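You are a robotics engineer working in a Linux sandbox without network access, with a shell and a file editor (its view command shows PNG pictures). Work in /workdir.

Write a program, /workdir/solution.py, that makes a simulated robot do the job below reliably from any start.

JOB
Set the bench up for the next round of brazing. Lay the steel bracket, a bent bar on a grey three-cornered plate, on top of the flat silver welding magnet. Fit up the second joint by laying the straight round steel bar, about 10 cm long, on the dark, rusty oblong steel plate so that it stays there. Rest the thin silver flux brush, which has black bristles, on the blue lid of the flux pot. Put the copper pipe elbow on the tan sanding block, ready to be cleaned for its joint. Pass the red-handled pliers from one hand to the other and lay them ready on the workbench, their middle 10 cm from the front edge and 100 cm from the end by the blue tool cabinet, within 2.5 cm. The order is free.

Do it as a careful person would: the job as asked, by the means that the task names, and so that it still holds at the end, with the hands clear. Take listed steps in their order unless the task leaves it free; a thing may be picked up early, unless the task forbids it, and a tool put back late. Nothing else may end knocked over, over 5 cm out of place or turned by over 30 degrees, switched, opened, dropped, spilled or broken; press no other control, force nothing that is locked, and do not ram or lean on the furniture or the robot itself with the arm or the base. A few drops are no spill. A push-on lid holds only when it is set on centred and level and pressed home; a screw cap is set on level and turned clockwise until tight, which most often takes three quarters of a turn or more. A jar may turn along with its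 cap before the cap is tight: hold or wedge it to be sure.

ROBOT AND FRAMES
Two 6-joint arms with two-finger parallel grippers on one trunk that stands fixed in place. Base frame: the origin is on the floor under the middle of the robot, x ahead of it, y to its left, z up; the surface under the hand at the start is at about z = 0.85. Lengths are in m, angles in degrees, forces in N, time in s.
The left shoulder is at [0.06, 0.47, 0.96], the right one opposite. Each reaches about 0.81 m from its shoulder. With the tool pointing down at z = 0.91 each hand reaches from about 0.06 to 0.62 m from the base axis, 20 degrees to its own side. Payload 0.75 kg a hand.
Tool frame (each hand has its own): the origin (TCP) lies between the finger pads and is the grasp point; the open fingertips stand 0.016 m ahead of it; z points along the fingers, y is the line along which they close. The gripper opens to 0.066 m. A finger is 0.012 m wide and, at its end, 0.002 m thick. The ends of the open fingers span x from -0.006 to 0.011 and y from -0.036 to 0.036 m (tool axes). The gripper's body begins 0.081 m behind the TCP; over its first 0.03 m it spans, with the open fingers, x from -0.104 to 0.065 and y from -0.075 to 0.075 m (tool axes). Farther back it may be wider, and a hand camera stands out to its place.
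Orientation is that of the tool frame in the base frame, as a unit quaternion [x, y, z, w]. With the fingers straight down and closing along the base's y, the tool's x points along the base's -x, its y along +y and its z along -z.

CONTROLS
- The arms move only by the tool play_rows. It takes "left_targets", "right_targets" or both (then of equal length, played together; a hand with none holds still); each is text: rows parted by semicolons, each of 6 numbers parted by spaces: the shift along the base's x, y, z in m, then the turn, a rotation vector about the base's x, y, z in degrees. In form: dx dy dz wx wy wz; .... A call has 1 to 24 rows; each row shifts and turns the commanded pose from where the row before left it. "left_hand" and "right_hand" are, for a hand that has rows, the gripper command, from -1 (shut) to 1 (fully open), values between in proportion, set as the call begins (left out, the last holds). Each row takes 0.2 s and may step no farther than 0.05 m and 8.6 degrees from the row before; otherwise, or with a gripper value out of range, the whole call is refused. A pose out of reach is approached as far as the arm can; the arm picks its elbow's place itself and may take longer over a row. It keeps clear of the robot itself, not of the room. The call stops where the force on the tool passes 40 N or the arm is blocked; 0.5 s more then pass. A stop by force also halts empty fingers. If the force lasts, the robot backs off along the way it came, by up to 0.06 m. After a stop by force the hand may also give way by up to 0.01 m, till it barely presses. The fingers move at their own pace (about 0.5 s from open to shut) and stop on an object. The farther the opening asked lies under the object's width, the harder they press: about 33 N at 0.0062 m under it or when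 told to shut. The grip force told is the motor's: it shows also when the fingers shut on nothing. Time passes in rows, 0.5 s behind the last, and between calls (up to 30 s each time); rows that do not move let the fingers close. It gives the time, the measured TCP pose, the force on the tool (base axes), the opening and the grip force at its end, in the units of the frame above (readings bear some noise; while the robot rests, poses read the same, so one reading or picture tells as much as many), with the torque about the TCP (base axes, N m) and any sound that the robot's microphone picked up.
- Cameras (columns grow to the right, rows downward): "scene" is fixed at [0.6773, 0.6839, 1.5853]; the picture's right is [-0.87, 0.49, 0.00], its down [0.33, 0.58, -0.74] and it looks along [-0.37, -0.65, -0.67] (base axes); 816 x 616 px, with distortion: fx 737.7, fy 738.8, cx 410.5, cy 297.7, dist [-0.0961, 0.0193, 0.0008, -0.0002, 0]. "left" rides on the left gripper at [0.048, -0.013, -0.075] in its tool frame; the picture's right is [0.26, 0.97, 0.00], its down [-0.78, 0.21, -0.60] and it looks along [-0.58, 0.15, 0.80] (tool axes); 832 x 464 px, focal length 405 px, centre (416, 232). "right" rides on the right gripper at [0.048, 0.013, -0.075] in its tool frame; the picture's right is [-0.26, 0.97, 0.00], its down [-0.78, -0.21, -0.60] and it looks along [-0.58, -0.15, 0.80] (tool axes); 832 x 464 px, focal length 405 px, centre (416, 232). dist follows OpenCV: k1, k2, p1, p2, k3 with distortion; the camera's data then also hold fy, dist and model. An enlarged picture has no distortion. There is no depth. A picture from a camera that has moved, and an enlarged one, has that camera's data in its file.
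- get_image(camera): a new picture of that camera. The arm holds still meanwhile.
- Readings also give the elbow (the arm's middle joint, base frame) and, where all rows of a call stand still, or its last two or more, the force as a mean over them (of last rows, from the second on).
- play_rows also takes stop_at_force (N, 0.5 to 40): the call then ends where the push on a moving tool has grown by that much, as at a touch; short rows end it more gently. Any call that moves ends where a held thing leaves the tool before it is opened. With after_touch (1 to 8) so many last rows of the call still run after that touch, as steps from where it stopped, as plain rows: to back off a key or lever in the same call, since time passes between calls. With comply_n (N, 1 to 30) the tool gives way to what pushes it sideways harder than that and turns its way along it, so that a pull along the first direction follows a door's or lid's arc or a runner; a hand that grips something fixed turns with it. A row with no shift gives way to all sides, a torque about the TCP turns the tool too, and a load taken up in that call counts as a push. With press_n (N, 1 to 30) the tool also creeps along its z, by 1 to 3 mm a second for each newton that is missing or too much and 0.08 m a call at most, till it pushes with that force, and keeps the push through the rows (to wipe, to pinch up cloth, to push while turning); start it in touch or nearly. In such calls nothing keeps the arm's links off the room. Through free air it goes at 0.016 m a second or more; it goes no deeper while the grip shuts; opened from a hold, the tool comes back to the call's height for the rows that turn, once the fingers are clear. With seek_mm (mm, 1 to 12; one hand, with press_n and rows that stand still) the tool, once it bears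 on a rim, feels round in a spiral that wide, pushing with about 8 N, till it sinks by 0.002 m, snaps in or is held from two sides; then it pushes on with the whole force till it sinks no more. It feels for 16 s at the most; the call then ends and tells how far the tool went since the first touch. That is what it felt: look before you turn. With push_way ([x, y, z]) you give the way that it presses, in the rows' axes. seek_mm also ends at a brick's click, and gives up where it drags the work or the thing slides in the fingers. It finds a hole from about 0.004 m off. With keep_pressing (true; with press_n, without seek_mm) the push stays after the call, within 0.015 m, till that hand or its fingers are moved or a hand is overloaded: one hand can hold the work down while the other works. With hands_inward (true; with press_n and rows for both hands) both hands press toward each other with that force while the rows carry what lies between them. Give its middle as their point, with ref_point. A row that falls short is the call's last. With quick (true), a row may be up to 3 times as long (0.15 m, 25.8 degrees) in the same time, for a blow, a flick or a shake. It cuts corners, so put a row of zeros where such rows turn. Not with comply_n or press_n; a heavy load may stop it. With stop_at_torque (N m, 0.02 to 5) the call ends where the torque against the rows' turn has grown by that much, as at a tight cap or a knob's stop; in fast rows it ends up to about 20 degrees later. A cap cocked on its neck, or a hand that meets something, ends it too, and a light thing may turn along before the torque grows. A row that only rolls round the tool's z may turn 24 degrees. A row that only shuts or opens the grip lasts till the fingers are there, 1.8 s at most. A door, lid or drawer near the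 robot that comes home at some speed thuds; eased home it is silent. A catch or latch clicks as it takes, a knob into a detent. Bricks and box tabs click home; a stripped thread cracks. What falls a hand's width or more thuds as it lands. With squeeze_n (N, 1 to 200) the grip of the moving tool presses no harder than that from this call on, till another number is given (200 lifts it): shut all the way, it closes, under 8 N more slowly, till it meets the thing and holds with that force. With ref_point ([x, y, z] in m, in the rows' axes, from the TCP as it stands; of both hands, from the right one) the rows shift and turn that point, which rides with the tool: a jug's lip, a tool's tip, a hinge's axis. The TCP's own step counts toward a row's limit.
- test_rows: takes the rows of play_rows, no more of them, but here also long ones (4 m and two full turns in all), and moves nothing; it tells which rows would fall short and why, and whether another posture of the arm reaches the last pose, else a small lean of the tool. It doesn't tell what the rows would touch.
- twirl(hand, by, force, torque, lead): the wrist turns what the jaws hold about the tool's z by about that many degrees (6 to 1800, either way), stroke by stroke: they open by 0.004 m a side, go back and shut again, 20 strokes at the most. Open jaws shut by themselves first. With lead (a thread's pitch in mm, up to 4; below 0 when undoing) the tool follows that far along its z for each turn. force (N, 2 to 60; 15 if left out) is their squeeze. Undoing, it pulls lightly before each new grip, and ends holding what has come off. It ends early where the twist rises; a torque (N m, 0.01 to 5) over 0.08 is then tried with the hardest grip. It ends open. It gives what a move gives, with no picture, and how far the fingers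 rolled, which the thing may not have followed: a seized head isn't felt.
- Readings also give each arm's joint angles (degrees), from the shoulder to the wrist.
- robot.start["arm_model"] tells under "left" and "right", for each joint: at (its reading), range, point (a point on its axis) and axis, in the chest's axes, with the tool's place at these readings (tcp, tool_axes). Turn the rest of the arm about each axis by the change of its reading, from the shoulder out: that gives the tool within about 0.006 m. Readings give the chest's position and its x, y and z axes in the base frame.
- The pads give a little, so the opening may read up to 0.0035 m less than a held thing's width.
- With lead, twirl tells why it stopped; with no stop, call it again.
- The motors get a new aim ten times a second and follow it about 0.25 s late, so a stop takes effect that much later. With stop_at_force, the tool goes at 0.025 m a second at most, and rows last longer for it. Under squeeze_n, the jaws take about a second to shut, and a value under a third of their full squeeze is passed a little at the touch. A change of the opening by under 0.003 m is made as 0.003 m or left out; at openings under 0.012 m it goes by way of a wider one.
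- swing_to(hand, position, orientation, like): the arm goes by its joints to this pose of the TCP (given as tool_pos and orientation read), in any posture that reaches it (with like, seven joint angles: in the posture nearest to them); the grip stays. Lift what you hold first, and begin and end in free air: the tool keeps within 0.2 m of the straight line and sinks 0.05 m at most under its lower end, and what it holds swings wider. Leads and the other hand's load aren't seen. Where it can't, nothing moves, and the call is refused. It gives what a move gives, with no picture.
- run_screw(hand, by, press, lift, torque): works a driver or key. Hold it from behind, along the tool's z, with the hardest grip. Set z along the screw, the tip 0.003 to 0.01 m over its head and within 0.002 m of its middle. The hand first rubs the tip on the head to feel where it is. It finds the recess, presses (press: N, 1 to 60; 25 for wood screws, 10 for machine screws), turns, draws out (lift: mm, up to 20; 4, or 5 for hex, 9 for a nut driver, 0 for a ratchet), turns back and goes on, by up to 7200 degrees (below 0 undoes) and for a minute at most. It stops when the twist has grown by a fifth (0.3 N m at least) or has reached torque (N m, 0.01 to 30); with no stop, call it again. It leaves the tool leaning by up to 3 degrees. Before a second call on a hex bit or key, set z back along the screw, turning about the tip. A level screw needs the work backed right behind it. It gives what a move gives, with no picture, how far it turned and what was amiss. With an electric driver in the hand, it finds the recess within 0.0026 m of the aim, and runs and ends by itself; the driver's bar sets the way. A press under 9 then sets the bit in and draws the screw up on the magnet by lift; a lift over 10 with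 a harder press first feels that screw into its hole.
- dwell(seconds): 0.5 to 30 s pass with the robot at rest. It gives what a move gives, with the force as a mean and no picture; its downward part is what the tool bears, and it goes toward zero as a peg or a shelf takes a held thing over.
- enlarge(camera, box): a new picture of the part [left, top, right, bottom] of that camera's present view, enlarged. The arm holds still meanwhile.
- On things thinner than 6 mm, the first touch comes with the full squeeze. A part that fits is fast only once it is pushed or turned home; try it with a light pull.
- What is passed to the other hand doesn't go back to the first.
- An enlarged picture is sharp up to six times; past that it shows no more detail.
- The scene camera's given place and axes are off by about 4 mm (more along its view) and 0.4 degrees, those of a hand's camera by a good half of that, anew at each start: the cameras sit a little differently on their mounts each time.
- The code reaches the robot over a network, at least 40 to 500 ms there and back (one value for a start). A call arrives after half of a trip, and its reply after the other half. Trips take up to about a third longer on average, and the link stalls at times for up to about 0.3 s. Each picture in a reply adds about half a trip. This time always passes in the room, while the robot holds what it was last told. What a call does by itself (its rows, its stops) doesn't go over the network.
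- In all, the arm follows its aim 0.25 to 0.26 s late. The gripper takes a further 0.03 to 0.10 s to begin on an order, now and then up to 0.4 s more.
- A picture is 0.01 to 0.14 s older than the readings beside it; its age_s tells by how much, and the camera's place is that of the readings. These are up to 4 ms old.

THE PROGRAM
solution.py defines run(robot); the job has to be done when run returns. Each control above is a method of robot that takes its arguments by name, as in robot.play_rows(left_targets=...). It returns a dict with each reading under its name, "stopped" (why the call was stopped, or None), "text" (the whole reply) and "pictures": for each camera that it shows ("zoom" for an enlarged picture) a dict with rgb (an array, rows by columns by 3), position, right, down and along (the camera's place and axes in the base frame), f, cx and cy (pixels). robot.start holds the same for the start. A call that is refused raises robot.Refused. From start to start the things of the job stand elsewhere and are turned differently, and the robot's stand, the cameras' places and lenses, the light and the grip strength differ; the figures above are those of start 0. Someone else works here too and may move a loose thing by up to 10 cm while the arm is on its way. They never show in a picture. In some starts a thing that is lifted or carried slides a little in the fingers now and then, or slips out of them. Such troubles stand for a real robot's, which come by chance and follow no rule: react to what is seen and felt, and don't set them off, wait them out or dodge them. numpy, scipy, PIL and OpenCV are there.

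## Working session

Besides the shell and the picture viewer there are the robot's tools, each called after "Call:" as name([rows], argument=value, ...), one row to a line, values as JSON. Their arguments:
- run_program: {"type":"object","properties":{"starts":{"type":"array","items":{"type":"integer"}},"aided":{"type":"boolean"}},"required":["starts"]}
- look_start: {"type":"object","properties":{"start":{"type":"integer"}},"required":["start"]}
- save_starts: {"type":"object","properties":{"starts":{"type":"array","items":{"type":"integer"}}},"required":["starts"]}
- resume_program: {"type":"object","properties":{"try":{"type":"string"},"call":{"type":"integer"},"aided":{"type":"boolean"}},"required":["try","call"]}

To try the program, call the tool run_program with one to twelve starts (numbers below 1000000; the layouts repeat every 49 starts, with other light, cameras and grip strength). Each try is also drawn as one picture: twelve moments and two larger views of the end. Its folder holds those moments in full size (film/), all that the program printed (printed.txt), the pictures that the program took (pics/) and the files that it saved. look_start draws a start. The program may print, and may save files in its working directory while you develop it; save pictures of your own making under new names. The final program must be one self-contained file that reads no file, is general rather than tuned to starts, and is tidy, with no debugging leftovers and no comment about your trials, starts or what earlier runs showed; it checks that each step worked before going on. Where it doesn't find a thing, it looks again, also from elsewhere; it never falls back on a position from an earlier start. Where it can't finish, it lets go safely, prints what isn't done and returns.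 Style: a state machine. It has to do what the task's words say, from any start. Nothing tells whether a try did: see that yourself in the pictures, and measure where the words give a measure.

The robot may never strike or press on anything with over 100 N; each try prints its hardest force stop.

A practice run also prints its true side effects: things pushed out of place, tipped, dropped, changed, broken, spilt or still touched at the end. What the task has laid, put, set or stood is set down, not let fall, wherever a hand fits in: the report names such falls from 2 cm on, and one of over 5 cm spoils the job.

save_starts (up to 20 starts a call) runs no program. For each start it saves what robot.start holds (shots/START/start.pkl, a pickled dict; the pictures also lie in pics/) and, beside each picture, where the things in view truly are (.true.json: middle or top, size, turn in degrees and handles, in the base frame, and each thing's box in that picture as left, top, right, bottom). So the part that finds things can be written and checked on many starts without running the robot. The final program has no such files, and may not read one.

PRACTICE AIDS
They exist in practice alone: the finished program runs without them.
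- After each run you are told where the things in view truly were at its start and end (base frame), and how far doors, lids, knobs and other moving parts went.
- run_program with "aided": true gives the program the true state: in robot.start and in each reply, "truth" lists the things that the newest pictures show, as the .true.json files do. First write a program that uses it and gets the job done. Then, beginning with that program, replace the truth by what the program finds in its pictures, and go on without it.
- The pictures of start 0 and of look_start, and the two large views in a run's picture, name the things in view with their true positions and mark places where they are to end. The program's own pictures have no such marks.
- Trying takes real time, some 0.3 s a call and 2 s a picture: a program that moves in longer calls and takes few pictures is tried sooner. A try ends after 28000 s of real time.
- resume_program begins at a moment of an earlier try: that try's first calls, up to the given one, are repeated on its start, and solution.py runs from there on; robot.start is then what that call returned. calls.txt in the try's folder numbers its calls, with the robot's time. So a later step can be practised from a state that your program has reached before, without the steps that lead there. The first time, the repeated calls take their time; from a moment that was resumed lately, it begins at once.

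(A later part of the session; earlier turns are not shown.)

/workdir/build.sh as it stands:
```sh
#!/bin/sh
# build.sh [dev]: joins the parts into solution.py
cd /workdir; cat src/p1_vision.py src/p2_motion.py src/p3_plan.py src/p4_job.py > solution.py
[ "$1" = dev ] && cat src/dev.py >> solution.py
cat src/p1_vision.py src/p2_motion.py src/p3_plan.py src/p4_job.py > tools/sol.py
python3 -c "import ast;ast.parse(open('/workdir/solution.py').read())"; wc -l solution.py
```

```bash
cd /workdir && cat src/p1_vision.py | head -330
```

```text
"""Sets a brazing bench up with two arms.

The fixed camera gives a map of the bench as seen from above, in which the things are found by
their outlines and colours. The hand cameras are matched to the wood grain of that map, which
tells where the hands truly are. A state machine then surveys, plans, picks, passes, lays down
and checks each thing, and does again what has not worked.
"""
import itertools
from collections import Counter
from dataclasses import dataclass, field

import cv2
import numpy as np
from scipy.spatial import cKDTree
from scipy.spatial.transform import Rotation

MM = 0.001
BENCH_Z = 0.85
UP = np.array([0.0, 0.0, 1.0])
STAR = np.array([(np.cos(angle), np.sin(angle), 0.0) for angle in np.radians(np.arange(0, 360, 45))])
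MAP_AREA = (0.10, 1.00, -0.76, 1.00)        # x from, x to, y from, y to
WORK_AREA = (0.16, 0.82, -0.62, 0.56)


# ---------------------------------------------------------------------------------------------
# Geometry. A pose is a 4 x 4 matrix; a twist is a shift and a rotation vector in base axes.

def spin(axis, degrees):
    return Rotation.from_euler(axis, degrees, degrees=True).as_matrix()


def frame(position=(0.0, 0.0, 0.0), axes=np.eye(3)):
    pose = np.eye(4)
    pose[:3, :3], pose[:3, 3] = axes, position
    return pose


def lying(x, y, z, yaw):
    return frame((x, y, z), spin("z", yaw))


def yaw_of(pose):
    return np.degrees(np.arctan2(pose[1, 0], pose[0, 0]))


def wrap(degrees, period=360.0):
    return (degrees + period / 2) % period - period / 2


def unit(vectors):
    return vectors / np.maximum(np.linalg.norm(vectors, axis=-1, keepdims=True), 1e-9)


def carry(pose, points):
    return np.asarray(points) @ pose[:3, :3].T + pose[:3, 3]


def shifted(pose, shift):
    return frame(pose[:3, 3] + shift, pose[:3, :3])


def nudged(pose, twist, pivot=None):
    """The pose turned about the pivot (its own origin if none is given) and shifted."""
    pivot = pose[:3, 3] if pivot is None else pivot
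    turn = Rotation.from_rotvec(twist[3:]).as_matrix()
    return frame(pivot + turn @ (pose[:3, 3] - pivot) + twist[:3], turn @ pose[:3, :3])


def twist_between(start, end):
    turn = Rotation.from_matrix(end[:3, :3] @ start[:3, :3].T).as_rotvec()
    return np.r_[end[:3, 3] - start[:3, 3], turn]


def distance_between(start, end):
    """The length of a move, with a turn counted as the way of a point 0.1 m from its axis."""
    return np.linalg.norm(twist_between(start, end) * np.repeat([1, 0.1], 3))


def around(point, radius):
    return point[0] - radius, point[0] + radius, point[1] - radius, point[1] + radius


def ramp(value, zero, one):
    return np.clip((value - zero) / (one - zero), 0.0, 1.0)


# ---------------------------------------------------------------------------------------------
# Pictures. A tone is (lightness, redness, yellowness): log colours, less those of the bench.

def colour_match(tone, colour):
    """How well tones fit a named colour, from 0 to 1."""
    light, red, yellow = np.moveaxis(tone, -1, 0)
    warm = red + yellow
    if colour == "steel":
        return ramp(warm, -0.11, -0.22) * ramp(warm, -0.72, -0.60) * ramp(light, -0.95, -0.65)
    if colour == "dull":
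        return ramp(warm, -0.12, -0.25) * ramp(warm, -0.76, -0.64) * ramp(light, 0.45, 0.15)
    if colour == "pale":
        return ramp(warm, -0.02, -0.12) * ramp(light, 0.10, 0.28)
    if colour == "black":
        return ramp(light, -0.30, -0.55) * ramp(warm, 0.0, -0.12)
    if colour == "blue":
        return ramp(warm, -0.54, -0.66)
    if colour == "tan":
        return ramp(yellow, 0.07, 0.15) * ramp(red, 0.17, 0.08)
    if colour == "red":
        return ramp(red, 0.14, 0.28) * ramp(yellow, 0.17, 0.09)
    if colour == "copper":
        return np.maximum(ramp(warm, 0.08, 0.24) * ramp(red, -0.04, 0.08) * ramp(yellow, 0.02, 0.09),
                          0.7 * ramp(light, 0.35, 0.55) * ramp(warm, -0.3, -0.15))
    if colour == "orange":
        return ramp(red, 0.24, 0.38) * ramp(yellow, 0.06, 0.14)
    return (ramp(np.abs(light + 0.05), 0.60, 0.50) * ramp(np.abs(red - 0.02), 0.20, 0.16)
            * ramp(np.abs(yellow - 0.03), 0.13, 0.10))


class View:
    """A picture as tones, with the pixels that show the room and the camera's pose and lens."""

    def __init__(self, tone, seen, pose, lens, distortion=None):
        self.tone, self.seen, self.pose = tone, seen, pose
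        self.lens, self.distortion = lens, distortion

    @classmethod
    def of(cls, picture, blur):
        logs = np.log(cv2.GaussianBlur(picture["rgb"].astype(np.float32), (0, 0), blur) + 4)
        tone = np.dstack([logs[..., 1], logs[..., 0] - logs[..., 1], logs[..., 1] - logs[..., 2]])
        few = tone[::3, ::3].reshape(-1, 3)
        wood = ((few > (4.1, 0.09, 0.03)) & (few < (5.5, 0.38, 0.24))).all(1)
        tone -= np.median(few[wood], 0) if wood.mean() > 0.02 else np.float32([4.85, 0.25, 0.11])
        axes = np.array([picture["right"], picture["down"], picture["along"]]).T
        pose = frame(picture["position"], Rotation.from_matrix(axes).as_matrix())
        lens = picture["f"], picture.get("fy", picture["f"]), picture["cx"], picture["cy"]
        return cls(tone, np.ones(tone.shape[:2], np.float32), pose, lens, picture.get("dist"))

    @property
    def position(self):
        return self.pose[:3, 3]

    def at(self, pose):
        return View(self.tone, self.seen, pose, self.lens, self.distortion)

    def project(self, points):
        local = (points - self.position) @ self.pose[:3, :3]
        depth = np.maximum(local[..., 2], 1e-3)
        x, y = local[..., 0] / depth, local[..., 1] / depth
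        if self.distortion is not None:
            k1, k2, p1, p2, k3 = self.distortion
            r2 = np.minimum(x * x + y * y, 1.5)
            gain = 1 + r2 * (k1 + r2 * (k2 + r2 * k3))
            x, y = (x * gain + 2 * p1 * x * y + p2 * (r2 + 2 * x * x),
                    y * gain + 2 * p2 * x * y + p1 * (r2 + 2 * y * y))
        fx, fy, cx, cy = self.lens
        return np.stack([fx * x + cx, fy * y + cy], -1).clip(-9999, 9999)

    def spot(self, pixels, z=BENCH_Z):
        """Where the rays through these pixels meet a level plane."""
        fx, fy, cx, cy = self.lens
        slopes = (np.asarray(pixels, float) - (cx, cy)) / (fx, fy)
        rays = np.concatenate([slopes, np.ones_like(slopes[..., :1])], -1) @ self.pose[:3, :3].T
        return self.position + rays * (z - self.position[2]) / np.minimum(rays[..., 2:], -0.05)

    def sample(self, points):
        """The tones at a two-dimensional array of points, and whether they are seen."""
        pixels = self.project(points).astype(np.float32) - 0.5
        tone = cv2.remap(self.tone, pixels, None, cv2.INTER_LINEAR)
        return tone, cv2.remap(self.seen, pixels, None, cv2.INTER_LINEAR) > 0.99

    def points(self, z=BENCH_Z, band=np.s_[:]):
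        rows, columns = (np.arange(count) + 0.5 for count in self.seen.shape)
        return self.spot(np.dstack(np.meshgrid(columns, rows[band])), z)

    def from_above(self, area, step, z=BENCH_Z):
        """The picture of a camera in the same place that looks straight down; rows run along x."""
        x, y, height = self.position - (area[0], area[2], z)
        size = round((area[1] - area[0]) / step), round((area[3] - area[2]) / step)
        pose = frame(self.position, [[0, 1, 0], [1, 0, 0], [0, 0, -1]])
        top = View(np.zeros((*size, 3), np.float32), np.zeros(size, np.float32), pose,
                   (height / step, height / step, y / step, x / step))
        top.paste(self, z)
        return top

    def without(self, solids, margin):
        """The view with the outlines of these convex sets of points struck out."""
        hidden = np.zeros(self.seen.shape, np.uint8)
        for points in solids:
            ahead = (points - self.position) @ self.pose[:3, 2] > 0.004
            if ahead.sum() > 2:
                outline = cv2.convexHull(self.project(points[ahead]).round().astype(np.int32))
                cv2.fillConvexPoly(hidden, outline, 1)
        hidden = cv2.dilate(hidden, np.ones((2 * margin + 1,) * 2, np.uint8))
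        return View(self.tone, self.seen * (hidden == 0), self.pose, self.lens, self.distortion)

    def wood(self):
        return (colour_match(self.tone, "wood") > 0.5) & (self.seen > 0)

    def match_exposure(self, other):
        """Shifts the tones so that the bare bench looks as in the other view. Tells whether it could."""
        rows, columns = np.indices(self.seen.shape)[:, ::6, ::6] + 0.5
        tone, seen = other.sample(self.spot(np.dstack([columns, rows])))
        both = seen & self.wood()[::6, ::6] & (colour_match(tone, "wood") > 0.5)
        if both.sum() > 300:
            self.tone = self.tone + np.median((tone - self.tone[::6, ::6])[both], 0)
        return both.sum() > 300

    def paste(self, other, z=BENCH_Z):
        """Takes over what another picture from the same place shows steeply enough."""
        for first in range(0, len(self.seen), 100):
            band = np.s_[first:first + 100]
            points = self.points(z, band)
            tone, seen = other.sample(points)
            seen &= self.position[2] - z > 0.3 * np.linalg.norm(points - self.position, axis=-1)
            new = seen | (self.seen[band] == 0)
            self.tone[band][new], self.seen[band][new] = tone[new], seen[new]

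    def edge(self, area, axis, outward):
        """Where the wood first ends in a long straight line on the way along x (0) or y (1), or None."""
        top = self.from_above(area, MM)
        glow, wood, seen = (np.moveaxis(np.float32(image), axis, 1)[:, ::outward].copy()
                            for image in (top.tone @ (1, 3, 0), top.wood(), top.seen))
        offsets = np.arange(-12, 13)[None]
        within, beyond = (offsets < 0) & (offsets > -5), offsets > 1
        drop = (cv2.filter2D(glow, -1, within / 4) - cv2.dilate(glow, np.uint8(beyond))).clip(0, 2)
        known = cv2.erode(seen, np.uint8(offsets > -5), borderValue=0)
        votes = known * cv2.filter2D(wood, -1, within / 4) * (ramp(drop, 0.05, 0.3) + drop / 20)
        shares = []
        for slope in np.radians(np.arange(-4, 4.1, 0.5)):
            shear = np.float32([[1, slope, -slope * len(seen) / 2], [0, 1, 0]])
            total, count = (cv2.warpAffine(image, shear, seen.shape[::-1]).sum(0) for image in (votes, known))
            shares.append(total / np.maximum(count, 110))
        shares = np.max(shares, 0)
        if shares.max() <= 0.7:
            return None
        first = np.argmax(shares > max(0.7, shares.max() - 0.2))
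        return area[2 * axis + (outward < 0)] + outward * (first + shares[first:first + 9].argmax()) * MM


@dataclass
class Fix:
    """A view at its true pose, how much of it agrees with the map, and the pose's covariance."""
    view: View
    area: float
    share: float
    spread: np.ndarray


class Grain:
    """The bench's wood grain, against which a hand camera finds its own pose."""

    STEPS = (2 * MM, 1 * MM)
    CELL = 16 * MM

    def __init__(self, top):
        self.levels = []
        for step in self.STEPS:
            pattern, known = self.pattern(top.from_above(MAP_AREA, step))
            slopes = [cv2.Sobel(pattern, -1, a, b, scale=1 / (8 * step)) for a, b in ((0, 1), (1, 0))]
            self.levels.append((pattern, slopes, known.astype(np.float32)))

    @staticmethod
    def pattern(top):
        """The fine structure of lightness and redness, of even strength, and where it is known."""
        known = cv2.erode(top.wood().astype(np.uint8), np.ones((3, 3), np.uint8)) > 0
        weight = known.astype(np.float32)[..., None]

        def smooth(image, sigma):
            total = cv2.GaussianBlur(weight, (0, 0), sigma)[..., None]
            return cv2.GaussianBlur(image * weight, (0, 0), sigma) / (total + 1e-3)

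        detail = (smooth(top.tone[..., :2], 1.0) - smooth(top.tone[..., :2], 5.5)) * weight
        usual = np.sqrt((detail ** 2).sum((0, 1)) / max(int(known.sum()), 1))
        strength = np.sqrt(smooth(detail ** 2, 9.0)) + 0.5 * usual + 1e-6
        return np.clip(detail / strength, -2, 2), known

    @staticmethod
    def area_seen(view):
        height = view.position[2] - BENCH_Z
        middle = view.spot((view.lens[2], 0.5 * view.lens[3])) - view.position
        middle *= min(1.0, 1.2 * height / np.hypot(*middle[:2]))
        return around(view.position + middle, np.clip(1.1 * height, 0.10, 0.20))

    def slide(self, view):
        """The level shift that fits the view best to the map, and how well it does."""
        step, reach = self.STEPS[0], 18
        area = self.area_seen(view)
        pattern, _ = self.pattern(view.from_above(area, step))
        origin = np.float32([[1, 0, reach - (area[2] - MAP_AREA[2]) / step],
                             [0, 1, reach - (area[0] - MAP_AREA[0]) / step]])
        size = pattern.shape[1] + 2 * reach, pattern.shape[0] + 2 * reach
        fit = cv2.matchTemplate(cv2.warpAffine(self.levels[0][0], origin, size), pattern, cv2.TM_CCORR)
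        row, column = np.unravel_index(fit.argmax(), fit.shape)
        return fit.max() / ((pattern ** 2).sum() + 500), np.array([row - reach, column - reach, 0]) * step

    def refine(self, view, level):
        """Gauss-Newton on the camera's pose."""
        step = self.STEPS[level]
        known_pattern, slopes, known = self.levels[level]
        top = view.from_above(self.area_seen(view), step)
        pattern, shown = self.pattern(top)
        shown &= np.indices(shown.shape).sum(0) % 2 == 0
        thinning = shown.sum() // 15000 + 1
        points, pattern = top.points()[shown][::thinning], pattern[shown][::thinning]
        if len(points) < 300:
            return Fix(view, 0.0, 0.0, None)
        cells = np.unique((points[:, :2] // self.CELL) @ (1000, 1), return_inverse=True)[1]
        sights, pose = (points - view.position) @ view.pose[:3, :3], view.pose
        for _ in range(12):
            rays = sights @ pose[:3, :3].T
            rays *= (BENCH_Z - pose[2, 3]) / np.minimum(rays[:, 2:], -1e-3)
            pixels = ((pose[:2, 3] + rays[:, :2] - MAP_AREA[::2]) / step - 0.5)[None, :, ::-1]
            there, along_x, along_y, valid = (
                cv2.remap(image, pixels.astype(np.float32), None, cv2.INTER_LINEAR)[0]
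                for image in (known_pattern, *slopes, known))
            valid = valid > 0.99
            cross, own, other = (np.bincount(cells, (a * b).sum(1) * valid)
                                 for a, b in ((pattern, there), (pattern, pattern), (there, there)))
            agreement = (cross / np.sqrt(own * other + 25))[cells]
            weight = valid * (0.05 + ramp(agreement, 0.2, 0.6))
            along_z = -(along_x * rays[:, :1] + along_y * rays[:, 1:2]) / rays[:, 2:]
            slope = np.stack([along_x, along_y, along_z], -1)
            jacobian = np.concatenate([slope, np.cross(rays[:, None], slope)], -1).reshape(-1, 6)
            weighted = jacobian.T * np.repeat(weight, 2)
            firmness = weighted @ jacobian + np.diag([1e6] * 3 + [4e4] * 3)
            twist = np.linalg.solve(firmness, weighted @ (pattern - there).ravel())
            pose = nudged(pose, 1.4 * twist)
            if np.abs(twist[:3]).max() < 0.03 * step:
                break
        good = (valid & (agreement > 0.6)).sum()
        return Fix(view.at(pose), good * 2 * thinning * step ** 2, good / max(valid.sum(), 1),
                   100 * np.linalg.inv(firmness))
```

```bash
cd /workdir && sed -n 330,621p src/p1_vision.py
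```

```text
                   100 * np.linalg.inv(firmness))

    def register(self, view, pivot, doubt):
        """A fix for the view, or None. It may be turned by `doubt` degrees about the pivot."""
        count = int(np.clip(np.ceil(doubt / 2.5), 1, 3))
        tilts = 2.5 * np.arange(-count, count + 1)
        for turns in ([(0, 0, 0)], itertools.product(tilts, tilts, 1.6 * tilts[count - 1:count + 2])):
            guesses = [view.at(nudged(view.pose, np.r_[0, 0, 0, np.radians(turn)], pivot)) for turn in turns]
            fits = [self.slide(guess) for guess in guesses]
            best = int(np.argmax([fit[0] for fit in fits]))
            fix = self.refine(view.at(shifted(guesses[best].pose, fits[best][1])), 0)
            for level in (0, 1, 1):
                fix = self.refine(fix.view, level)
            if fix.area > 30e-4 and fix.share > 0.55:
                return fix
        return None


# ---------------------------------------------------------------------------------------------
# Shapes, in mm in the thing's own frame: the origin lies under its middle, on what bears it.

@dataclass
class Part:
    """Stretches of an outline, four probes to each, and balls (x, y, z, radius) that fill it."""
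    colour: str
    points: np.ndarray
    along: np.ndarray       # a rod's direction: its outline lies beside the axis as it is seen
    outward: np.ndarray     # the fixed direction across a slab's edge or a rod's end
    inner: np.ndarray
    outer: np.ndarray
    weight: np.ndarray
    mate: np.ndarray        # how many stretches on the one lies that has to show with it
    balls: np.ndarray


def probes_along(corners, spacing):
    """Evenly spaced points and directions along a line of corners, in groups of four."""
    run = np.r_[0, np.cumsum(np.linalg.norm(np.diff(corners, axis=0), axis=1))]
    count = 4 * max(1, round(run[-1] / (4 * spacing)))
    marks = np.linspace(0, run[-1], count + 1)
    ends = np.stack([np.interp(marks, run, axis) for axis in corners.T], -1)
    return ((ends[1:] + ends[:-1]) / 2).reshape(-1, 4, 3), unit(np.diff(ends, axis=0)).reshape(-1, 4, 3)


def rod(colour, corners, radius, ends=(), spacing=2.5, sides=(1, -1), paired=False):
    """A round bar. If its sides are paired, a stretch counts only as far as both of them show."""
    corners, radius = np.array(corners, float) * MM, radius * MM
    points, along = probes_along(corners, spacing * MM)
    ones, inner = np.ones(len(points)), radius - 2 * MM if radius > 5 * MM else 0.3 * radius
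    rows = [(points, side * along, 0 * along, ones * inner, ones * (radius + 1.5 * MM), ones * spacing / 2.5,
             ones * side * len(points) * paired) for side in sides]
    for end in ends:
        outward = along[end, end] * (1 if end else -1)
        across = np.linspace(-0.4, 0.4, 4)[:, None] * radius * np.cross(UP, outward)
        rows.append(((corners[end] + across)[None], np.zeros((1, 4, 3)), np.tile(outward, (1, 4, 1)),
                     [-2.5 * MM], [2.5 * MM + 0.4 * radius], [2.0], [0]))
    axis = probes_along(corners, 2.5 * MM)[0].reshape(-1, 3)
    return Part(colour, *(np.concatenate(column) for column in zip(*rows)),
                np.c_[axis, np.full(len(axis), radius)])


def slab(colour, corners, top, spacing=2.5):
    """A flat top with its corners given counter-clockwise."""
    corners = np.c_[corners, np.full(len(corners), top)] * MM
    points, along = probes_along(np.r_[corners, corners[:1]], spacing * MM)
    outline, count = (corners[:, :2] / MM).astype(np.float32), len(points)
    (x0, y0), (x1, y1) = outline.min(0), outline.max(0)
    inside = [(x, y, top) for x in np.arange(x0, x1, 2 * spacing) for y in np.arange(y0, y1, 2 * spacing)
              if cv2.pointPolygonTest(outline, (float(x), float(y)), False) > 0]
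    filling = np.r_[points.reshape(-1, 3), np.array(inside) * MM]
    return Part(colour, points, 0 * along, np.cross(along, UP), np.full(count, -2 * MM),
                np.full(count, 2 * MM), np.ones(count), np.zeros(count), np.c_[filling, np.zeros(len(filling))])


def oblong(length, width):
    return np.array([(-1, -1), (1, -1), (1, 1), (-1, 1)]) * (length / 2, width / 2)


def circle(radius):
    angles = np.radians(np.arange(0, 360, 15))
    return radius * np.c_[np.cos(angles), np.sin(angles)]


def at_height(z, corners):
    return [(x, y, z) for x, y in corners]


@dataclass
class Grip:
    """A place for the fingertips, the direction in which they close and the width found there."""
    point: tuple
    closing: float
    width: float
    opening: float
    cost: float = 0.0


@dataclass(eq=False)
class Shape:
    name: str
    parts: list
    top: float              # height, in m
    level: float            # height at which it is searched for, in m
    period: float = 360.0   # it looks the same after this turn
    middle: tuple = (0, 0)  # the point that is laid on, or that is laid on it
    grips: list = field(default_factory=list)
    droop: float = 0.0      # how far it may hang down, per distance from the fingers
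    crown: float = 0.0      # height of slender parts over its top, which may stand out sideways

    def __post_init__(self):
        for key in ("points", "along", "outward", "inner", "outer", "weight", "mate", "balls"):
            setattr(self, key, np.concatenate([getattr(part, key) for part in self.parts]))
        self.mate = self.mate.astype(int) + np.arange(len(self.mate))
        self.colours = np.concatenate([[part.colour] * len(part.weight) for part in self.parts])
        self.thin = np.concatenate([[part.mate.any()] * len(part.weight) for part in self.parts])
        self.radius = np.hypot(*self.balls[:, :2].T).max() + self.balls[:, 3].max()
        self.middle = np.r_[self.middle, 0] * MM
        self.half = round(self.radius / MM) + 60
        free = np.ones((2 * self.half + 1,) * 2, np.uint8)
        for part in self.parts:
            balls = (part.balls / MM + (self.half, self.half, 0, 0)).round().astype(np.int32)
            if not balls[:, 3].any():
                cv2.fillConvexPoly(free, cv2.convexHull(balls[:, :2].copy()), 0)
            for x, y, _, radius in balls.tolist():
                cv2.circle(free, (x, y), radius, 0, -1)
        outside, inside = (cv2.distanceTransform(mask, cv2.DIST_L2, 5) for mask in (free, 1 - free))
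        self.distances = (outside - inside).T * MM

    def beside(self, pose, points):
        """How far points lie outside the thing's footprint; below 0 they lie within it."""
        local = (points - pose[:3, 3]) @ pose[:3, :2] / MM
        cells = local.round().clip(-self.half, self.half).astype(int)
        beyond = np.linalg.norm(local - cells, axis=-1) * MM
        return self.distances[cells[:, 0] + self.half, cells[:, 1] + self.half] + beyond

    def gaps(self, pose, points):
        """How far points are from the column in which the thing lies."""
        above = points[:, 2] - pose[2, 3] - self.top - self.crown
        beside = self.beside(pose, points) - 0.42 * np.clip(above + self.crown, 0, self.crown)
        return np.where(np.minimum(beside, above) > 0, np.hypot(beside, above), np.maximum(beside, above))

    def solids(self, pose):
        """Convex sets of points that cover the thing."""
        covers = []
        for part in self.parts:
            corners = (part.balls[:, None, :3] + part.balls[:, None, 3:] * STAR).reshape(-1, 3) * (1, 1, 0)
            covers.append(carry(pose, np.r_[corners, corners + self.top * UP]))
        return covers

    def evidence(self, view, poses):
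        """For each pose and stretch of outline: how clearly it shows, and whether it is in view."""
        turn = poses[:, :3, :3].transpose(0, 2, 1)
        points, along, outward = (array.reshape(-1, 3) @ turn
                                  for array in (self.points, self.along, self.outward))
        points = points + poses[:, None, :3, 3]
        outward = outward + unit(np.cross(along, points - view.position))
        tones, shown = [], True
        for offset in (self.inner, self.outer):
            tone, seen = view.sample(points + outward * np.repeat(offset, 4)[:, None])
            tones.append(tone.reshape(len(poses), -1, 4, 3).mean(2))
            shown = shown & seen.reshape(len(poses), -1, 4).all(2)
        contrast = np.linalg.norm((tones[0] - tones[1]) * (1.0, 2.5, 3.0), axis=-1)
        fill = np.zeros_like(contrast)
        for colour in set(self.colours):
            mine = self.colours == colour
            fill[:, mine] = colour_match(tones[0][:, mine], colour)
        clearness = contrast / (contrast + 0.25) * (0.2 + 0.8 * fill) + 1e-6
        return 2 / (1 / clearness + 1 / clearness[:, self.mate]), shown & shown[:, self.mate]

    def rate(self, views, poses):
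        """Merit for choosing among poses, mean clearness and the share of the outline in view."""
        total, shown = 0.0, 1e-6
        for view in views:
            clearness, seen = self.evidence(view, poses)
            total, shown = total + (clearness * seen) @ self.weight, shown + seen @ self.weight
        return (total - 0.3 * shown) / self.weight.sum(), total / shown, shown / self.weight.sum()

    def fit(self, views, pose, reach, twists=None):
        """The best pose near the given one; it may move by mixtures of the unit twists."""
        if twists is None:
            twists = np.array([[1, 0, 0, 0, 0, 0], [0, 1, 0, 0, 0, 0], [0, 0, 0, 0, 0, 1 / self.radius]])
        step = 2 * MM
        count = max(1, round(reach / step))
        while step > 0.2 * MM:
            moves = np.array(list(itertools.product(range(-count, count + 1), repeat=len(twists))))
            moves = moves[np.argsort(np.abs(moves).sum(1))] * step @ twists
            poses = np.tile(pose, (len(moves), 1, 1))
            poses[:, :3, :3] = Rotation.from_rotvec(moves[:, 3:]).as_matrix() @ pose[:3, :3]
            poses[:, :3, 3] += moves[:, :3]
            merit, clearness, share = self.rate(views, poses)
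            best = merit.argmax()
            pose, count = poses[best], 1
            step *= 0.85 if best else 0.5
        return Sighting(pose, merit[best], clearness[best], share[best])

    def candidates(self, view, area, z, count):
        """Poses on a level plane at which the thing's main colour has about its outline."""
        step, part = np.clip(self.top / 6, 2 * MM, 4 * MM), self.parts[0]
        top = view.from_above(area, step, z + self.level)
        colour = cv2.GaussianBlur(colour_match(top.tone, part.colour) * top.seen, (0, 0), 0.7)
        left, upper, width, height = cv2.boundingRect(cv2.dilate(np.uint8(colour > 0.2), None, iterations=30))
        window = np.s_[upper:upper + height + 1, left:left + width + 1]
        colour, places = colour[window].copy(), top.points(z + self.level)[window]
        mine = self.colours == part.colour
        across = (self.outward + np.cross(self.along, UP))[mine]
        inner = self.points[mine] + across * self.inner[mine, None, None]
        outer = self.points[mine] + across * (self.outer[mine, None, None] + 4 * MM)
        sides = np.sign(self.mate - np.arange(len(self.mate)))[mine]
        half = int(self.radius / step) + 6

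        def fit(yaw, side):
            kernel = np.zeros((2 * half + 1,) * 2, np.float32)
            for points, sign in ((inner, 1.0), (outer[sides * side >= 0], -0.8)):
                cells = (points.reshape(-1, 3) @ spin("z", yaw).T / step).round().astype(int) + half
                np.add.at(kernel, (cells[:, 0], cells[:, 1]), sign / len(cells))
            return np.uint8(250 * cv2.filter2D(colour, -1, kernel, borderType=cv2.BORDER_CONSTANT).clip(0, 1))

        yaws = np.arange(0, self.period, np.clip(np.degrees(5 * MM / self.radius), 3, 10))
        fits = [np.min([fit(yaw, side) for side in {sides.min(), sides.max()}], 0) for yaw in yaws]
        fits, found = np.array(fits), []
        while len(found) < count and fits.max() > 250 * 0.15:
            turn, row, column = np.unravel_index(fits.argmax(), fits.shape)
            found.append(lying(*places[row, column, :2], z, yaws[turn]))
            alike = np.abs(wrap(yaws - yaws[turn], self.period)) < 25
            fits[alike, max(row - 8, 0):row + 9, max(column - 8, 0):column + 9] = 0
            fits[alike] *= self.beside(found[-1], places.reshape(-1, 3)).reshape(colour.shape) > 5 * MM
        return found

    def whole(self, views, pose):
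        """Whether a thin rod shows all along and ends where it should, as far as it is in view."""
        clearness, seen = (np.concatenate(rows) for rows in zip(*(self.evidence(view, pose[None]) for view in views)))
        return not (self.thin & seen.any(0) & ((clearness * seen).max(0) < 0.25)).any()

    def search(self, views, area, z=BENCH_Z, count=8):
        """The best sighting within an area, or None."""
        poses = [self.fit([view], pose, 4 * MM).pose for view in views for pose in self.candidates(view, area, z, count)]
        poses = np.array([pose for pose in poses if z > BENCH_Z or self.whole(views, pose)])
        return self.fit(views, poses[self.rate(views, poses)[0].argmax()], 2 * MM) if len(poses) else None


@dataclass
class Sighting:
    pose: np.ndarray
    merit: float
    clearness: float
    share: float


BRACKET = Shape(
    "bracket",
    [rod("dull", at_height(6, [(-5, 43), (21.6, 35.6), (39.6, 29), (53, 20.3), (60, 11.9), (62, 4.4),
                               (59, -3.2), (51.6, -8.6), (30.6, -16), (0.6, -28), (-30, -39)]), 3.5),
     slab("dull", [(-64.5, 52.4), (-63, 25.4), (-56.4, -10.7), (-46.5, -42), (-39.3, -53.3),
                   (-23.4, -9.2), (-4, 44)], 3)],
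    top=11 * MM, level=5 * MM, middle=(-6, 4),
    grips=[Grip((3, 41), 77, 7, 24), Grip((0, -29), 111.5, 7, 24, 9.0)], droop=0.8)
BAR = Shape(
    "round bar", [rod("steel", at_height(3, [(-49.5, 0), (49.5, 0)]), 3, (0, -1), 6, paired=True)],
    top=6 * MM, level=3 * MM, period=180,
    grips=[Grip((0, 0), 90, 6, 26), Grip((-18, 0), 90, 6, 26, 1.0), Grip((18, 0), 90, 6, 26, 1.0)])
BRUSH = Shape(
    "flux brush",
    [rod("steel", at_height(3.5, [(-75, 0), (53, 0)]), 3.5, (0,), 5, paired=True),
     rod("black", at_height(3.5, [(55, 0), (75, 0)]), 4.5, (-1,))],
    top=7 * MM, level=3.5 * MM, middle=(-2, 0),
    grips=[Grip((-2, 0), 90, 7, 26), Grip((-18, 0), 90, 7, 26, 1.0), Grip((14, 0), 90, 7, 26, 1.0)])
ELBOW = Shape(
    "copper elbow",
    [rod("copper", at_height(12.5, [(11.5, 24), (11.5, 3)]), 12.2, spacing=1.3),
     rod("copper", at_height(12.5, [(-3, -11.5), (-24, -11.5)]), 12.2, spacing=1.3),
     rod("copper", at_height(12.5, [(11.5, 3), (11.3, -1), (10.5, -3.5), (7.7, -7.7), (3.5, -10.5), (1, -11.3),
                                    (-3, -11.5)]), 11, sides=(1,))],
    top=25 * MM, level=12.5 * MM, middle=(1, -1),
    grips=[Grip((11.5, 16), 0, 25, 44), Grip((-16, -11.5), 90, 25, 44)])
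PLIERS = Shape(
    "pliers",
    [rod("red", at_height(8, [(-86, 20.5), (-53, 21.3), (-23, 19.2), (14, 14)]), 6.5, (0,)),
     rod("red", at_height(8, [(-86, -20.5), (-53, -21.3), (-23, -19.2), (14, -14)]), 6.5, (0,)),
     slab("steel", [(32, -11), (68, -12), (86, -6.5), (86, 6.5), (68, 12), (32, 11)], 13)],
    top=16 * MM, level=8 * MM, middle=(0, -4),
    grips=[Grip((-10, 0), 90, 50, 66), Grip((-33, 0), 90, 53, 66, 0.3), Grip((-50, 0), 90, 54, 66, 1.5),
           Grip((4, 0), 90, 47, 66), Grip((10, 0), 90, 46, 66, 0.6)])
MAGNET = Shape(
    "welding magnet",
    [slab("steel", [(-69, 48.5), (-41.4, -48.6), (-32.4, -53.4), (68.5, -45.5), (63.9, -2.1),
                    (-17.4, 53.4)], 21)],
    top=21 * MM, level=21 * MM, middle=(-3, -4))
PLATE = Shape("steel plate", [slab("steel", oblong(100, 75), 3)], top=3 * MM, level=3 * MM, period=180)
LID = Shape("flux pot", [slab("blue", circle(36.5), 49)], top=49 * MM, level=49 * MM, period=1)
BLOCK = Shape("sanding block", [slab("tan", oblong(109, 61), 30)], top=30 * MM, level=30 * MM, period=180)
BRICK = Shape("fire brick", [slab("pale", oblong(230, 114), 64, 4)], top=66 * MM, level=64 * MM, period=180)
TORCH = Shape("gas torch", [slab("orange", circle(42), 2, 5)], top=0.24, level=2 * MM, period=1, crown=0.24)
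```

```bash
sleep 560; cat /tmp/plan_a.txt /tmp/plan_b.txt | cut -c1-330
```

```text
0  | cket 6.2 r g0 t34 l0 o24 x-0.5 |  bar 0.4 l g0 t0 l0 o26 | lbow 6.1 l g0 t0 l0 o44 RELAY | lbow 2.0 l g1 t34 l0 o44 | iers 6.5 r g2 t-24 l0 o66 > l g3 t42 l0 o66 h45 d19 | rush 0.2 l g0 t12 l0 o26 31s 
1  | cket 5.5 r g0 t12 l0 o24 x-0.2 SP560 |  bar 0.0 l g0 t0 l0 o26 | lbow 1.3 l g0 t12 l0 o44 | iers 5.7 r g3 t-24 l0 o66 > l g2 t42 l0 o66 h45 d19 | rush 0.1 l g0 t0 l0 o26 7s 
2  | cket 6.2 l g0 t34 l0 o24 x-0.5 SP573 |  bar 0.3 l g0 t0 l0 o26 | lbow 0.2 l g0 t12 l0 o44 | rush 0.0 l g0 t0 l0 o26 | iers 7.5 r g2 t34 l0 o66 > l g3 t-34 l0 o66 h45 d19 SP562 11s 
3  | cket 4.6 r g0 t12 l0 o24 x-0.2 |  bar 0.4 l g0 t0 l0 o26 | rush 0.0 r g0 t0 l0 o26 | iers 8.1 r g3 t-24 l0 o66 > l g2 t49 l0 o66 h45 d27 | lbow 9.9 l g1 t34 l10 o44 SP562 12s 
4  | cket 3.8 r g0 t12 l0 o24 x-0.2 SP560 |  bar 0.0 l g0 t0 l0 o26 | lbow 4.9 l g0 t42 l0 o44 | iers 5.5 r g3 t-24 l0 o66 > l g2 t42 l0 o66 h45 d19 | rush 0.2 r g0 t12 l0 o26 9s 
5  | cket 4.6 r g0 t12 l0 o24 x-0.2 |  bar 0.3 l g0 t0 l0 o26 | lbow 0.9 l g1 t24 l0 o44 | iers 5.7 r g3 t-24 l0 o66 > l g2 t42 l0 o66 h45 d19 | rush 0.2 l g0 t0 l0 o26 8s 
6  |  bar 0.2 l g0 t0 l0 o26 | lbow 6.0 l g0 t42 l0 o44 SP565 | rush 0.8 l g0 t-24 l0 o26 | cket 10.5 r g0 t49 l0 o24 x-0.7 SP567 | iers 6.7 r g2 t42 l0 o66 > l g3 t-24 l0 o66 h45 d19 SP561 56s 
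7  | cket 4.8 r g0 t12 l0 o24 x-0.2 |  bar 0.1 l g0 t0 l0 o26 | lbow 1.2 l g0 t12 l0 o44 | iers 5.7 r g3 t-24 l0 o66 > l g2 t42 l0 o66 h45 d19 | rush 0.0 l g0 t0 l0 o26 6s 
8  | cket 5.5 r g0 t34 l0 o24 x-0.5 |  bar 0.3 l g0 t0 l0 o26 | lbow 2.8 l g0 t34 l0 o44 | iers 6.6 r g2 t-24 l0 o66 > l g4 t42 l0 o66 h45 d25 | rush 0.6 l g0 t-12 l0 o26 19s 
9  | cket 4.4 r g0 t24 l0 o24 x-0.4 |  bar 0.3 l g0 t0 l0 o26 | lbow 3.0 l g0 t34 l0 o44 SP565 | iers 5.7 r g3 t-24 l0 o66 > l g2 t42 l0 o66 h45 d19 | rush 1.0 r g0 t12 l0 o26 SP563 5s 
10  |  bar 0.2 l g0 t0 l0 o26 | lbow 4.5 l g1 t42 l0 o44 SP565 | iers 6.0 r g2 t34 l0 o66 > l g3 t-34 l0 o66 h45 d19 | rush 0.9 l g0 t24 l0 o26 | cket 9.3 r g0 t12 l0 o24 x-0.2 RELAY | cket 6.7 r g0 t42 l0 o24 x-0.7 89s 
11  | cket 5.2 r g0 t24 l0 o24 x-0.4 |  bar 0.0 l g0 t0 l0 o26 | lbow 2.2 l g0 t34 l0 o44 | iers 5.7 r g3 t-24 l0 o66 > l g2 t42 l0 o66 h45 d19 | rush 0.9 r g0 t24 l0 o26 8s 
12  | cket 4.6 r g0 t24 l0 o24 x-0.4 |  bar 0.2 l g0 t0 l0 o26 | rush 0.8 r g0 t24 l0 o26 | lbow 8.1 l g1 t42 l0 o44 SP561 RELAY | lbow 4.4 r g0 t42 l0 o44 SP566 | iers 10.5 r g1 t12 l0 o66 RELAY | iers 8.1 r g3 t-24 l0 o66 > l g2 t49 l0 o66 h45 d27 22s 
13  |  bar 0.4 l g0 t12 l0 o26 | rush 1.0 l g0 t24 l0 o26 | cket 7.2 r g0 t42 l0 o24 x-0.7 SP561 | iers 8.0 r g2 t34 l0 o66 > l g3 t-34 l0 o66 h45 d19 | lbow 9.5 l g1 t49 l0 o44 SP572 34s 
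14  | cket 4.4 r g0 t12 l0 o24 x-0.2 SP563 |  bar 0.2 l g0 t0 l0 o26 | lbow 2.3 l g0 t34 l0 o44 | iers 5.5 r g3 t-24 l0 o66 > l g2 t42 l0 o66 h45 d19 | rush 0.4 r g0 t12 l0 o26 4s 
15  | cket 4.9 r g0 t24 l0 o24 x-0.4 |  bar 0.3 l g0 t0 l0 o26 | lbow 2.8 l g0 t34 l0 o44 | iers 5.7 r g3 t-24 l0 o66 > l g2 t42 l0 o66 h45 d19 | rush 1.9 r g0 t34 l0 o26 7s 
16  | cket 4.3 r g0 t12 l0 o24 x-0.2 |  bar 0.4 l g0 t-12 l0 o26 | lbow 4.7 l g0 t0 l0 o44 RELAY | lbow 2.8 l g0 t34 l0 o44 | rush 0.2 r g0 t0 l0 o26 | iers 8.1 r g3 t-24 l0 o66 > l g2 t49 l0 o66 h45 d27 14s 
17  | cket 6.1 r g0 t34 l0 o24 x-0.5 |  bar 0.2 l g0 t0 l0 o26 | iers 6.3 r g2 t-24 l0 o66 > l g3 t42 l0 o66 h45 d19 | rush 0.9 l g0 t-24 l0 o26 | lbow 13.3 l g0 t-12 l10 o44 SP570 RELAY | lbow 3.6 l g1 t42 l0 o44 29s 
18  | cket 4.4 r g0 t24 l0 o24 x-0.4 |  bar 0.1 l g0 t0 l0 o26 | rush 0.2 l g0 t12 l0 o26 | lbow 9.5 l g0 t24 l-10 o44 SP567 | iers 9.5 r g3 t-24 l0 o66 > l g2 t42 l0 o66 h45 d19 SP572 29s 
19  | cket 5.8 r g0 t34 l0 o24 x-0.5 |  bar 0.1 l g0 t0 l0 o26 | iers 6.7 r g2 t-24 l0 o66 > l g4 t42 l0 o66 h45 d25 | rush 0.6 l g0 t12 l0 o26 SP562 | lbow 11.3 l g1 t-12 l10 o44 RELAY | lbow 2.8 l g1 t34 l0 o44 SP563 32s 
20  | cket 4.6 r g0 t12 l0 o24 x-0.2 |  bar 0.1 l g0 t0 l0 o26 | rush 2.8 l g1 t34 l0 o26 | lbow 4.2 l g1 t12 l0 o44 RELAY | lbow 1.2 r g0 t24 l0 o44 | iers 8.2 r g0 t12 l0 o66 RELAY | iers 5.9 r g3 t-24 l0 o66 > l g2 t42 l0 o66 h45 d19 44s 
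21  | cket 5.4 r g0 t34 l0 o24 x-0.5 |  bar 0.1 l g0 t0 l0 o26 | lbow 1.5 l g1 t34 l0 o44 | iers 5.9 r g2 t34 l0 o66 > l g3 t-34 l0 o66 h45 d19 | rush 0.7 l g0 t12 l0 o26 32s 
22  |  bar 0.1 l g0 t0 l0 o26 | lbow 3.8 l g1 t42 l0 o44 SP562 | rush 1.4 l g0 t24 l0 o26 | cket 8.6 r g0 t34 l0 o24 x-0.5 SP568 | iers 6.0 r g2 t34 l0 o66 > l g3 t-34 l0 o66 h45 d19 51s 
23  |  bar 0.2 l g0 t0 l0 o26 | lbow 2.6 l g1 t34 l0 o44 | iers 6.0 r g2 t34 l0 o66 > l g3 t-34 l0 o66 h45 d19 | rush 0.5 l g0 t12 l0 o26 | cket 12.6 r g0 t-12 l0 o24 x+0.2 SP568 RELAY | cket 5.7 r g0 t34 l0 o24 x-0.5 105s 
24  | cket 5.0 r g0 t24 l0 o24 x-0.4 |  bar 0.1 l g0 t0 l0 o26 | lbow 1.2 l g1 t24 l0 o44 SP560 | iers 6.5 r g2 t34 l0 o66 > l g3 t-34 l0 o66 h45 d19 | rush 0.2 l g0 t-12 l0 o26 21s 
25  |  bar 0.0 l g0 t0 l0 o26 | lbow 5.7 l g1 t0 l0 o44 RELAY | lbow 3.2 l g1 t42 l0 o44 SP561 | rush 1.1 l g0 t24 l0 o26 | cket 9.1 r g0 t24 l0 o24 x-0.4 | iers 6.5 r g2 t-24 l0 o66 > l g3 t42 l0 o66 h45 d19 37s 
26  | cket 4.9 r g0 t24 l0 o24 x-0.4 |  bar 0.3 l g0 t0 l0 o26 | lbow 3.0 l g1 t42 l0 o44 | rush 0.9 r g0 t24 l0 o26 | iers 9.3 r g2 t-24 l0 o66 > l g4 t42 l0 o66 h45 d25 SP566 26s 
27  |  bar 0.1 l g0 t0 l0 o26 | iers 6.0 r g2 t34 l0 o66 > l g3 t-34 l0 o66 h45 d19 | rush 1.4 l g0 t24 l0 o26 SP564 | cket 7.6 r g0 t42 l0 o24 x-0.7 SP565 | lbow 11.1 l g1 t49 l0 o44 SP569 47s 
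28  | cket 4.3 r g0 t24 l0 o24 x-0.4 |  bar 0.3 l g0 t0 l0 o26 | lbow 5.4 l g1 t0 l0 o44 RELAY | lbow 2.2 r g0 t34 l0 o44 | rush 0.4 r g0 t12 l0 o26 | iers 8.3 r g0 t0 l0 o66 RELAY | iers 6.1 r g3 t-24 l0 o66 > l g2 t42 l0 o66 h45 d19 17s 
29  | cket 4.4 r g0 t12 l0 o24 x-0.2 |  bar 0.4 l g0 t0 l0 o26 | lbow 4.1 l g1 t34 l0 o44 | rush 0.2 r g0 t12 l0 o26 | iers 7.6 r g3 t-24 l0 o66 > l g2 t42 l0 o66 h45 d19 5s 
30  | cket 5.9 r g0 t24 l0 o24 x-0.4 |  bar 0.4 l g0 t0 l0 o26 | lbow 5.3 l g0 t24 l0 o44 RELAY | lbow 2.9 r g0 t42 l0 o44 SP560 | rush 1.9 l g0 t34 l0 o26 | iers 8.1 r g3 t24 l0 o66 RELAY | iers 5.7 r g3 t-24 l0 o66 > l g2 t42 l0 o66 h45 d19 22s 
31  |  bar 0.0 l g0 t0 l0 o26 | lbow 5.7 l g0 t42 l0 o44 SP566 | rush 1.1 l g0 t24 l0 o26 | cket 9.3 r g0 t12 l0 o24 x-0.2 RELAY | cket 7.5 r g0 t42 l0 o24 x-0.7 | iers 6.0 r g2 t34 l0 o66 > l g3 t-34 l0 o66 h45 d19 77s 
32  | cket 4.6 r g0 t12 l0 o24 x-0.2 |  bar 0.2 l g0 t0 l0 o26 | rush 0.6 r g0 t12 l0 o26 | iers 8.1 r g3 t-24 l0 o66 > l g2 t49 l0 o66 h45 d27 | lbow 16.8 l g1 t12 l10 o44 SP585 RELAY | lbow 1.5 r g1 t24 l0 o44 34s 
33  | cket 5.1 r g0 t24 l0 o24 x-0.4 |  bar 0.0 l g0 t0 l0 o26 | lbow 0.8 l g1 t24 l0 o44 | iers 5.7 r g3 t-24 l0 o66 > l g2 t42 l0 o66 h45 d19 | rush 0.0 l g0 t0 l0 o26 5s 
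34  | cket 6.1 l g0 t42 l0 o24 x-0.7 |  bar 0.5 l g0 t0 l0 o26 | lbow 0.8 l g1 t24 l0 o44 | iers 5.4 r g3 t-34 l0 o66 > l g2 t-34 l0 o66 h45 d19 | rush 0.1 l g0 t0 l0 o26 12s 
35  | cket 6.4 r g0 t42 l0 o24 x-0.7 |  bar 0.1 l g0 t0 l0 o26 | lbow 2.8 l g1 t42 l0 o44 SP562 | iers 6.0 r g2 t34 l0 o66 > l g3 t-34 l0 o66 h45 d19 | rush 0.8 l g0 t24 l0 o26 17s 
36  | cket 5.0 r g0 t24 l0 o24 x-0.4 |  bar 0.4 l g0 t0 l0 o26 | lbow 4.2 l g0 t34 l0 o44 SP563 | rush 0.8 r g0 t24 l0 o26 | iers 7.3 r g0 t0 l0 o66 RELAY | iers 5.5 r g3 t-24 l0 o66 > l g2 t42 l0 o66 h45 d19 10s 
```

```bash
sleep 45; tail -n 4 /tmp/plan_b.txt | cut -c1-300; pgrep -fa t_plan; cd /workdir; ./build.sh dev; df -h /workdir | tail -1; du -sh runs
```

```text
34  | cket 6.1 l g0 t42 l0 o24 x-0.7 |  bar 0.5 l g0 t0 l0 o26 | lbow 0.8 l g1 t24 l0 o44 | iers 5.4 r g3 t-34 l0 o66 > l g2 t-34 l0 o66 h45 d19 | rush 0.1 l g0 t0 l0 o26 12s 
35  | cket 6.4 r g0 t42 l0 o24 x-0.7 |  bar 0.1 l g0 t0 l0 o26 | lbow 2.8 l g1 t42 l0 o44 SP562 | iers 6.0 r g2 t34 l0 o66 > l g3 t-34 l0 o66 h45 d19 | rush 0.8 l g0 t24 l0 o26 17s 
36  | cket 5.0 r g0 t24 l0 o24 x-0.4 |  bar 0.4 l g0 t0 l0 o26 | lbow 4.2 l g0 t34 l0 o44 SP563 | rush 0.8 r g0 t24 l0 o26 | iers 7.3 r g0 t0 l0 o66 RELAY | iers 5.5 r g3 t-24 l0 o66 > l g2 t42 l0 o66 h45 d19 10s 
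37  | cket 5.1 r g0 t24 l0 o24 x-0.4 |  bar 0.1 l g0 t0 l0 o26 | lbow 1.7 l g1 t34 l0 o44 | rush 0.8 r g0 t24 l0 o26 | iers 8.6 r g2 t-24 l0 o66 > l g4 t42 l0 o66 h45 d25 SP566 21s 
1853 solution.py
/dev/vda        252G   12G   70G  15% /
8.9G	runs
```

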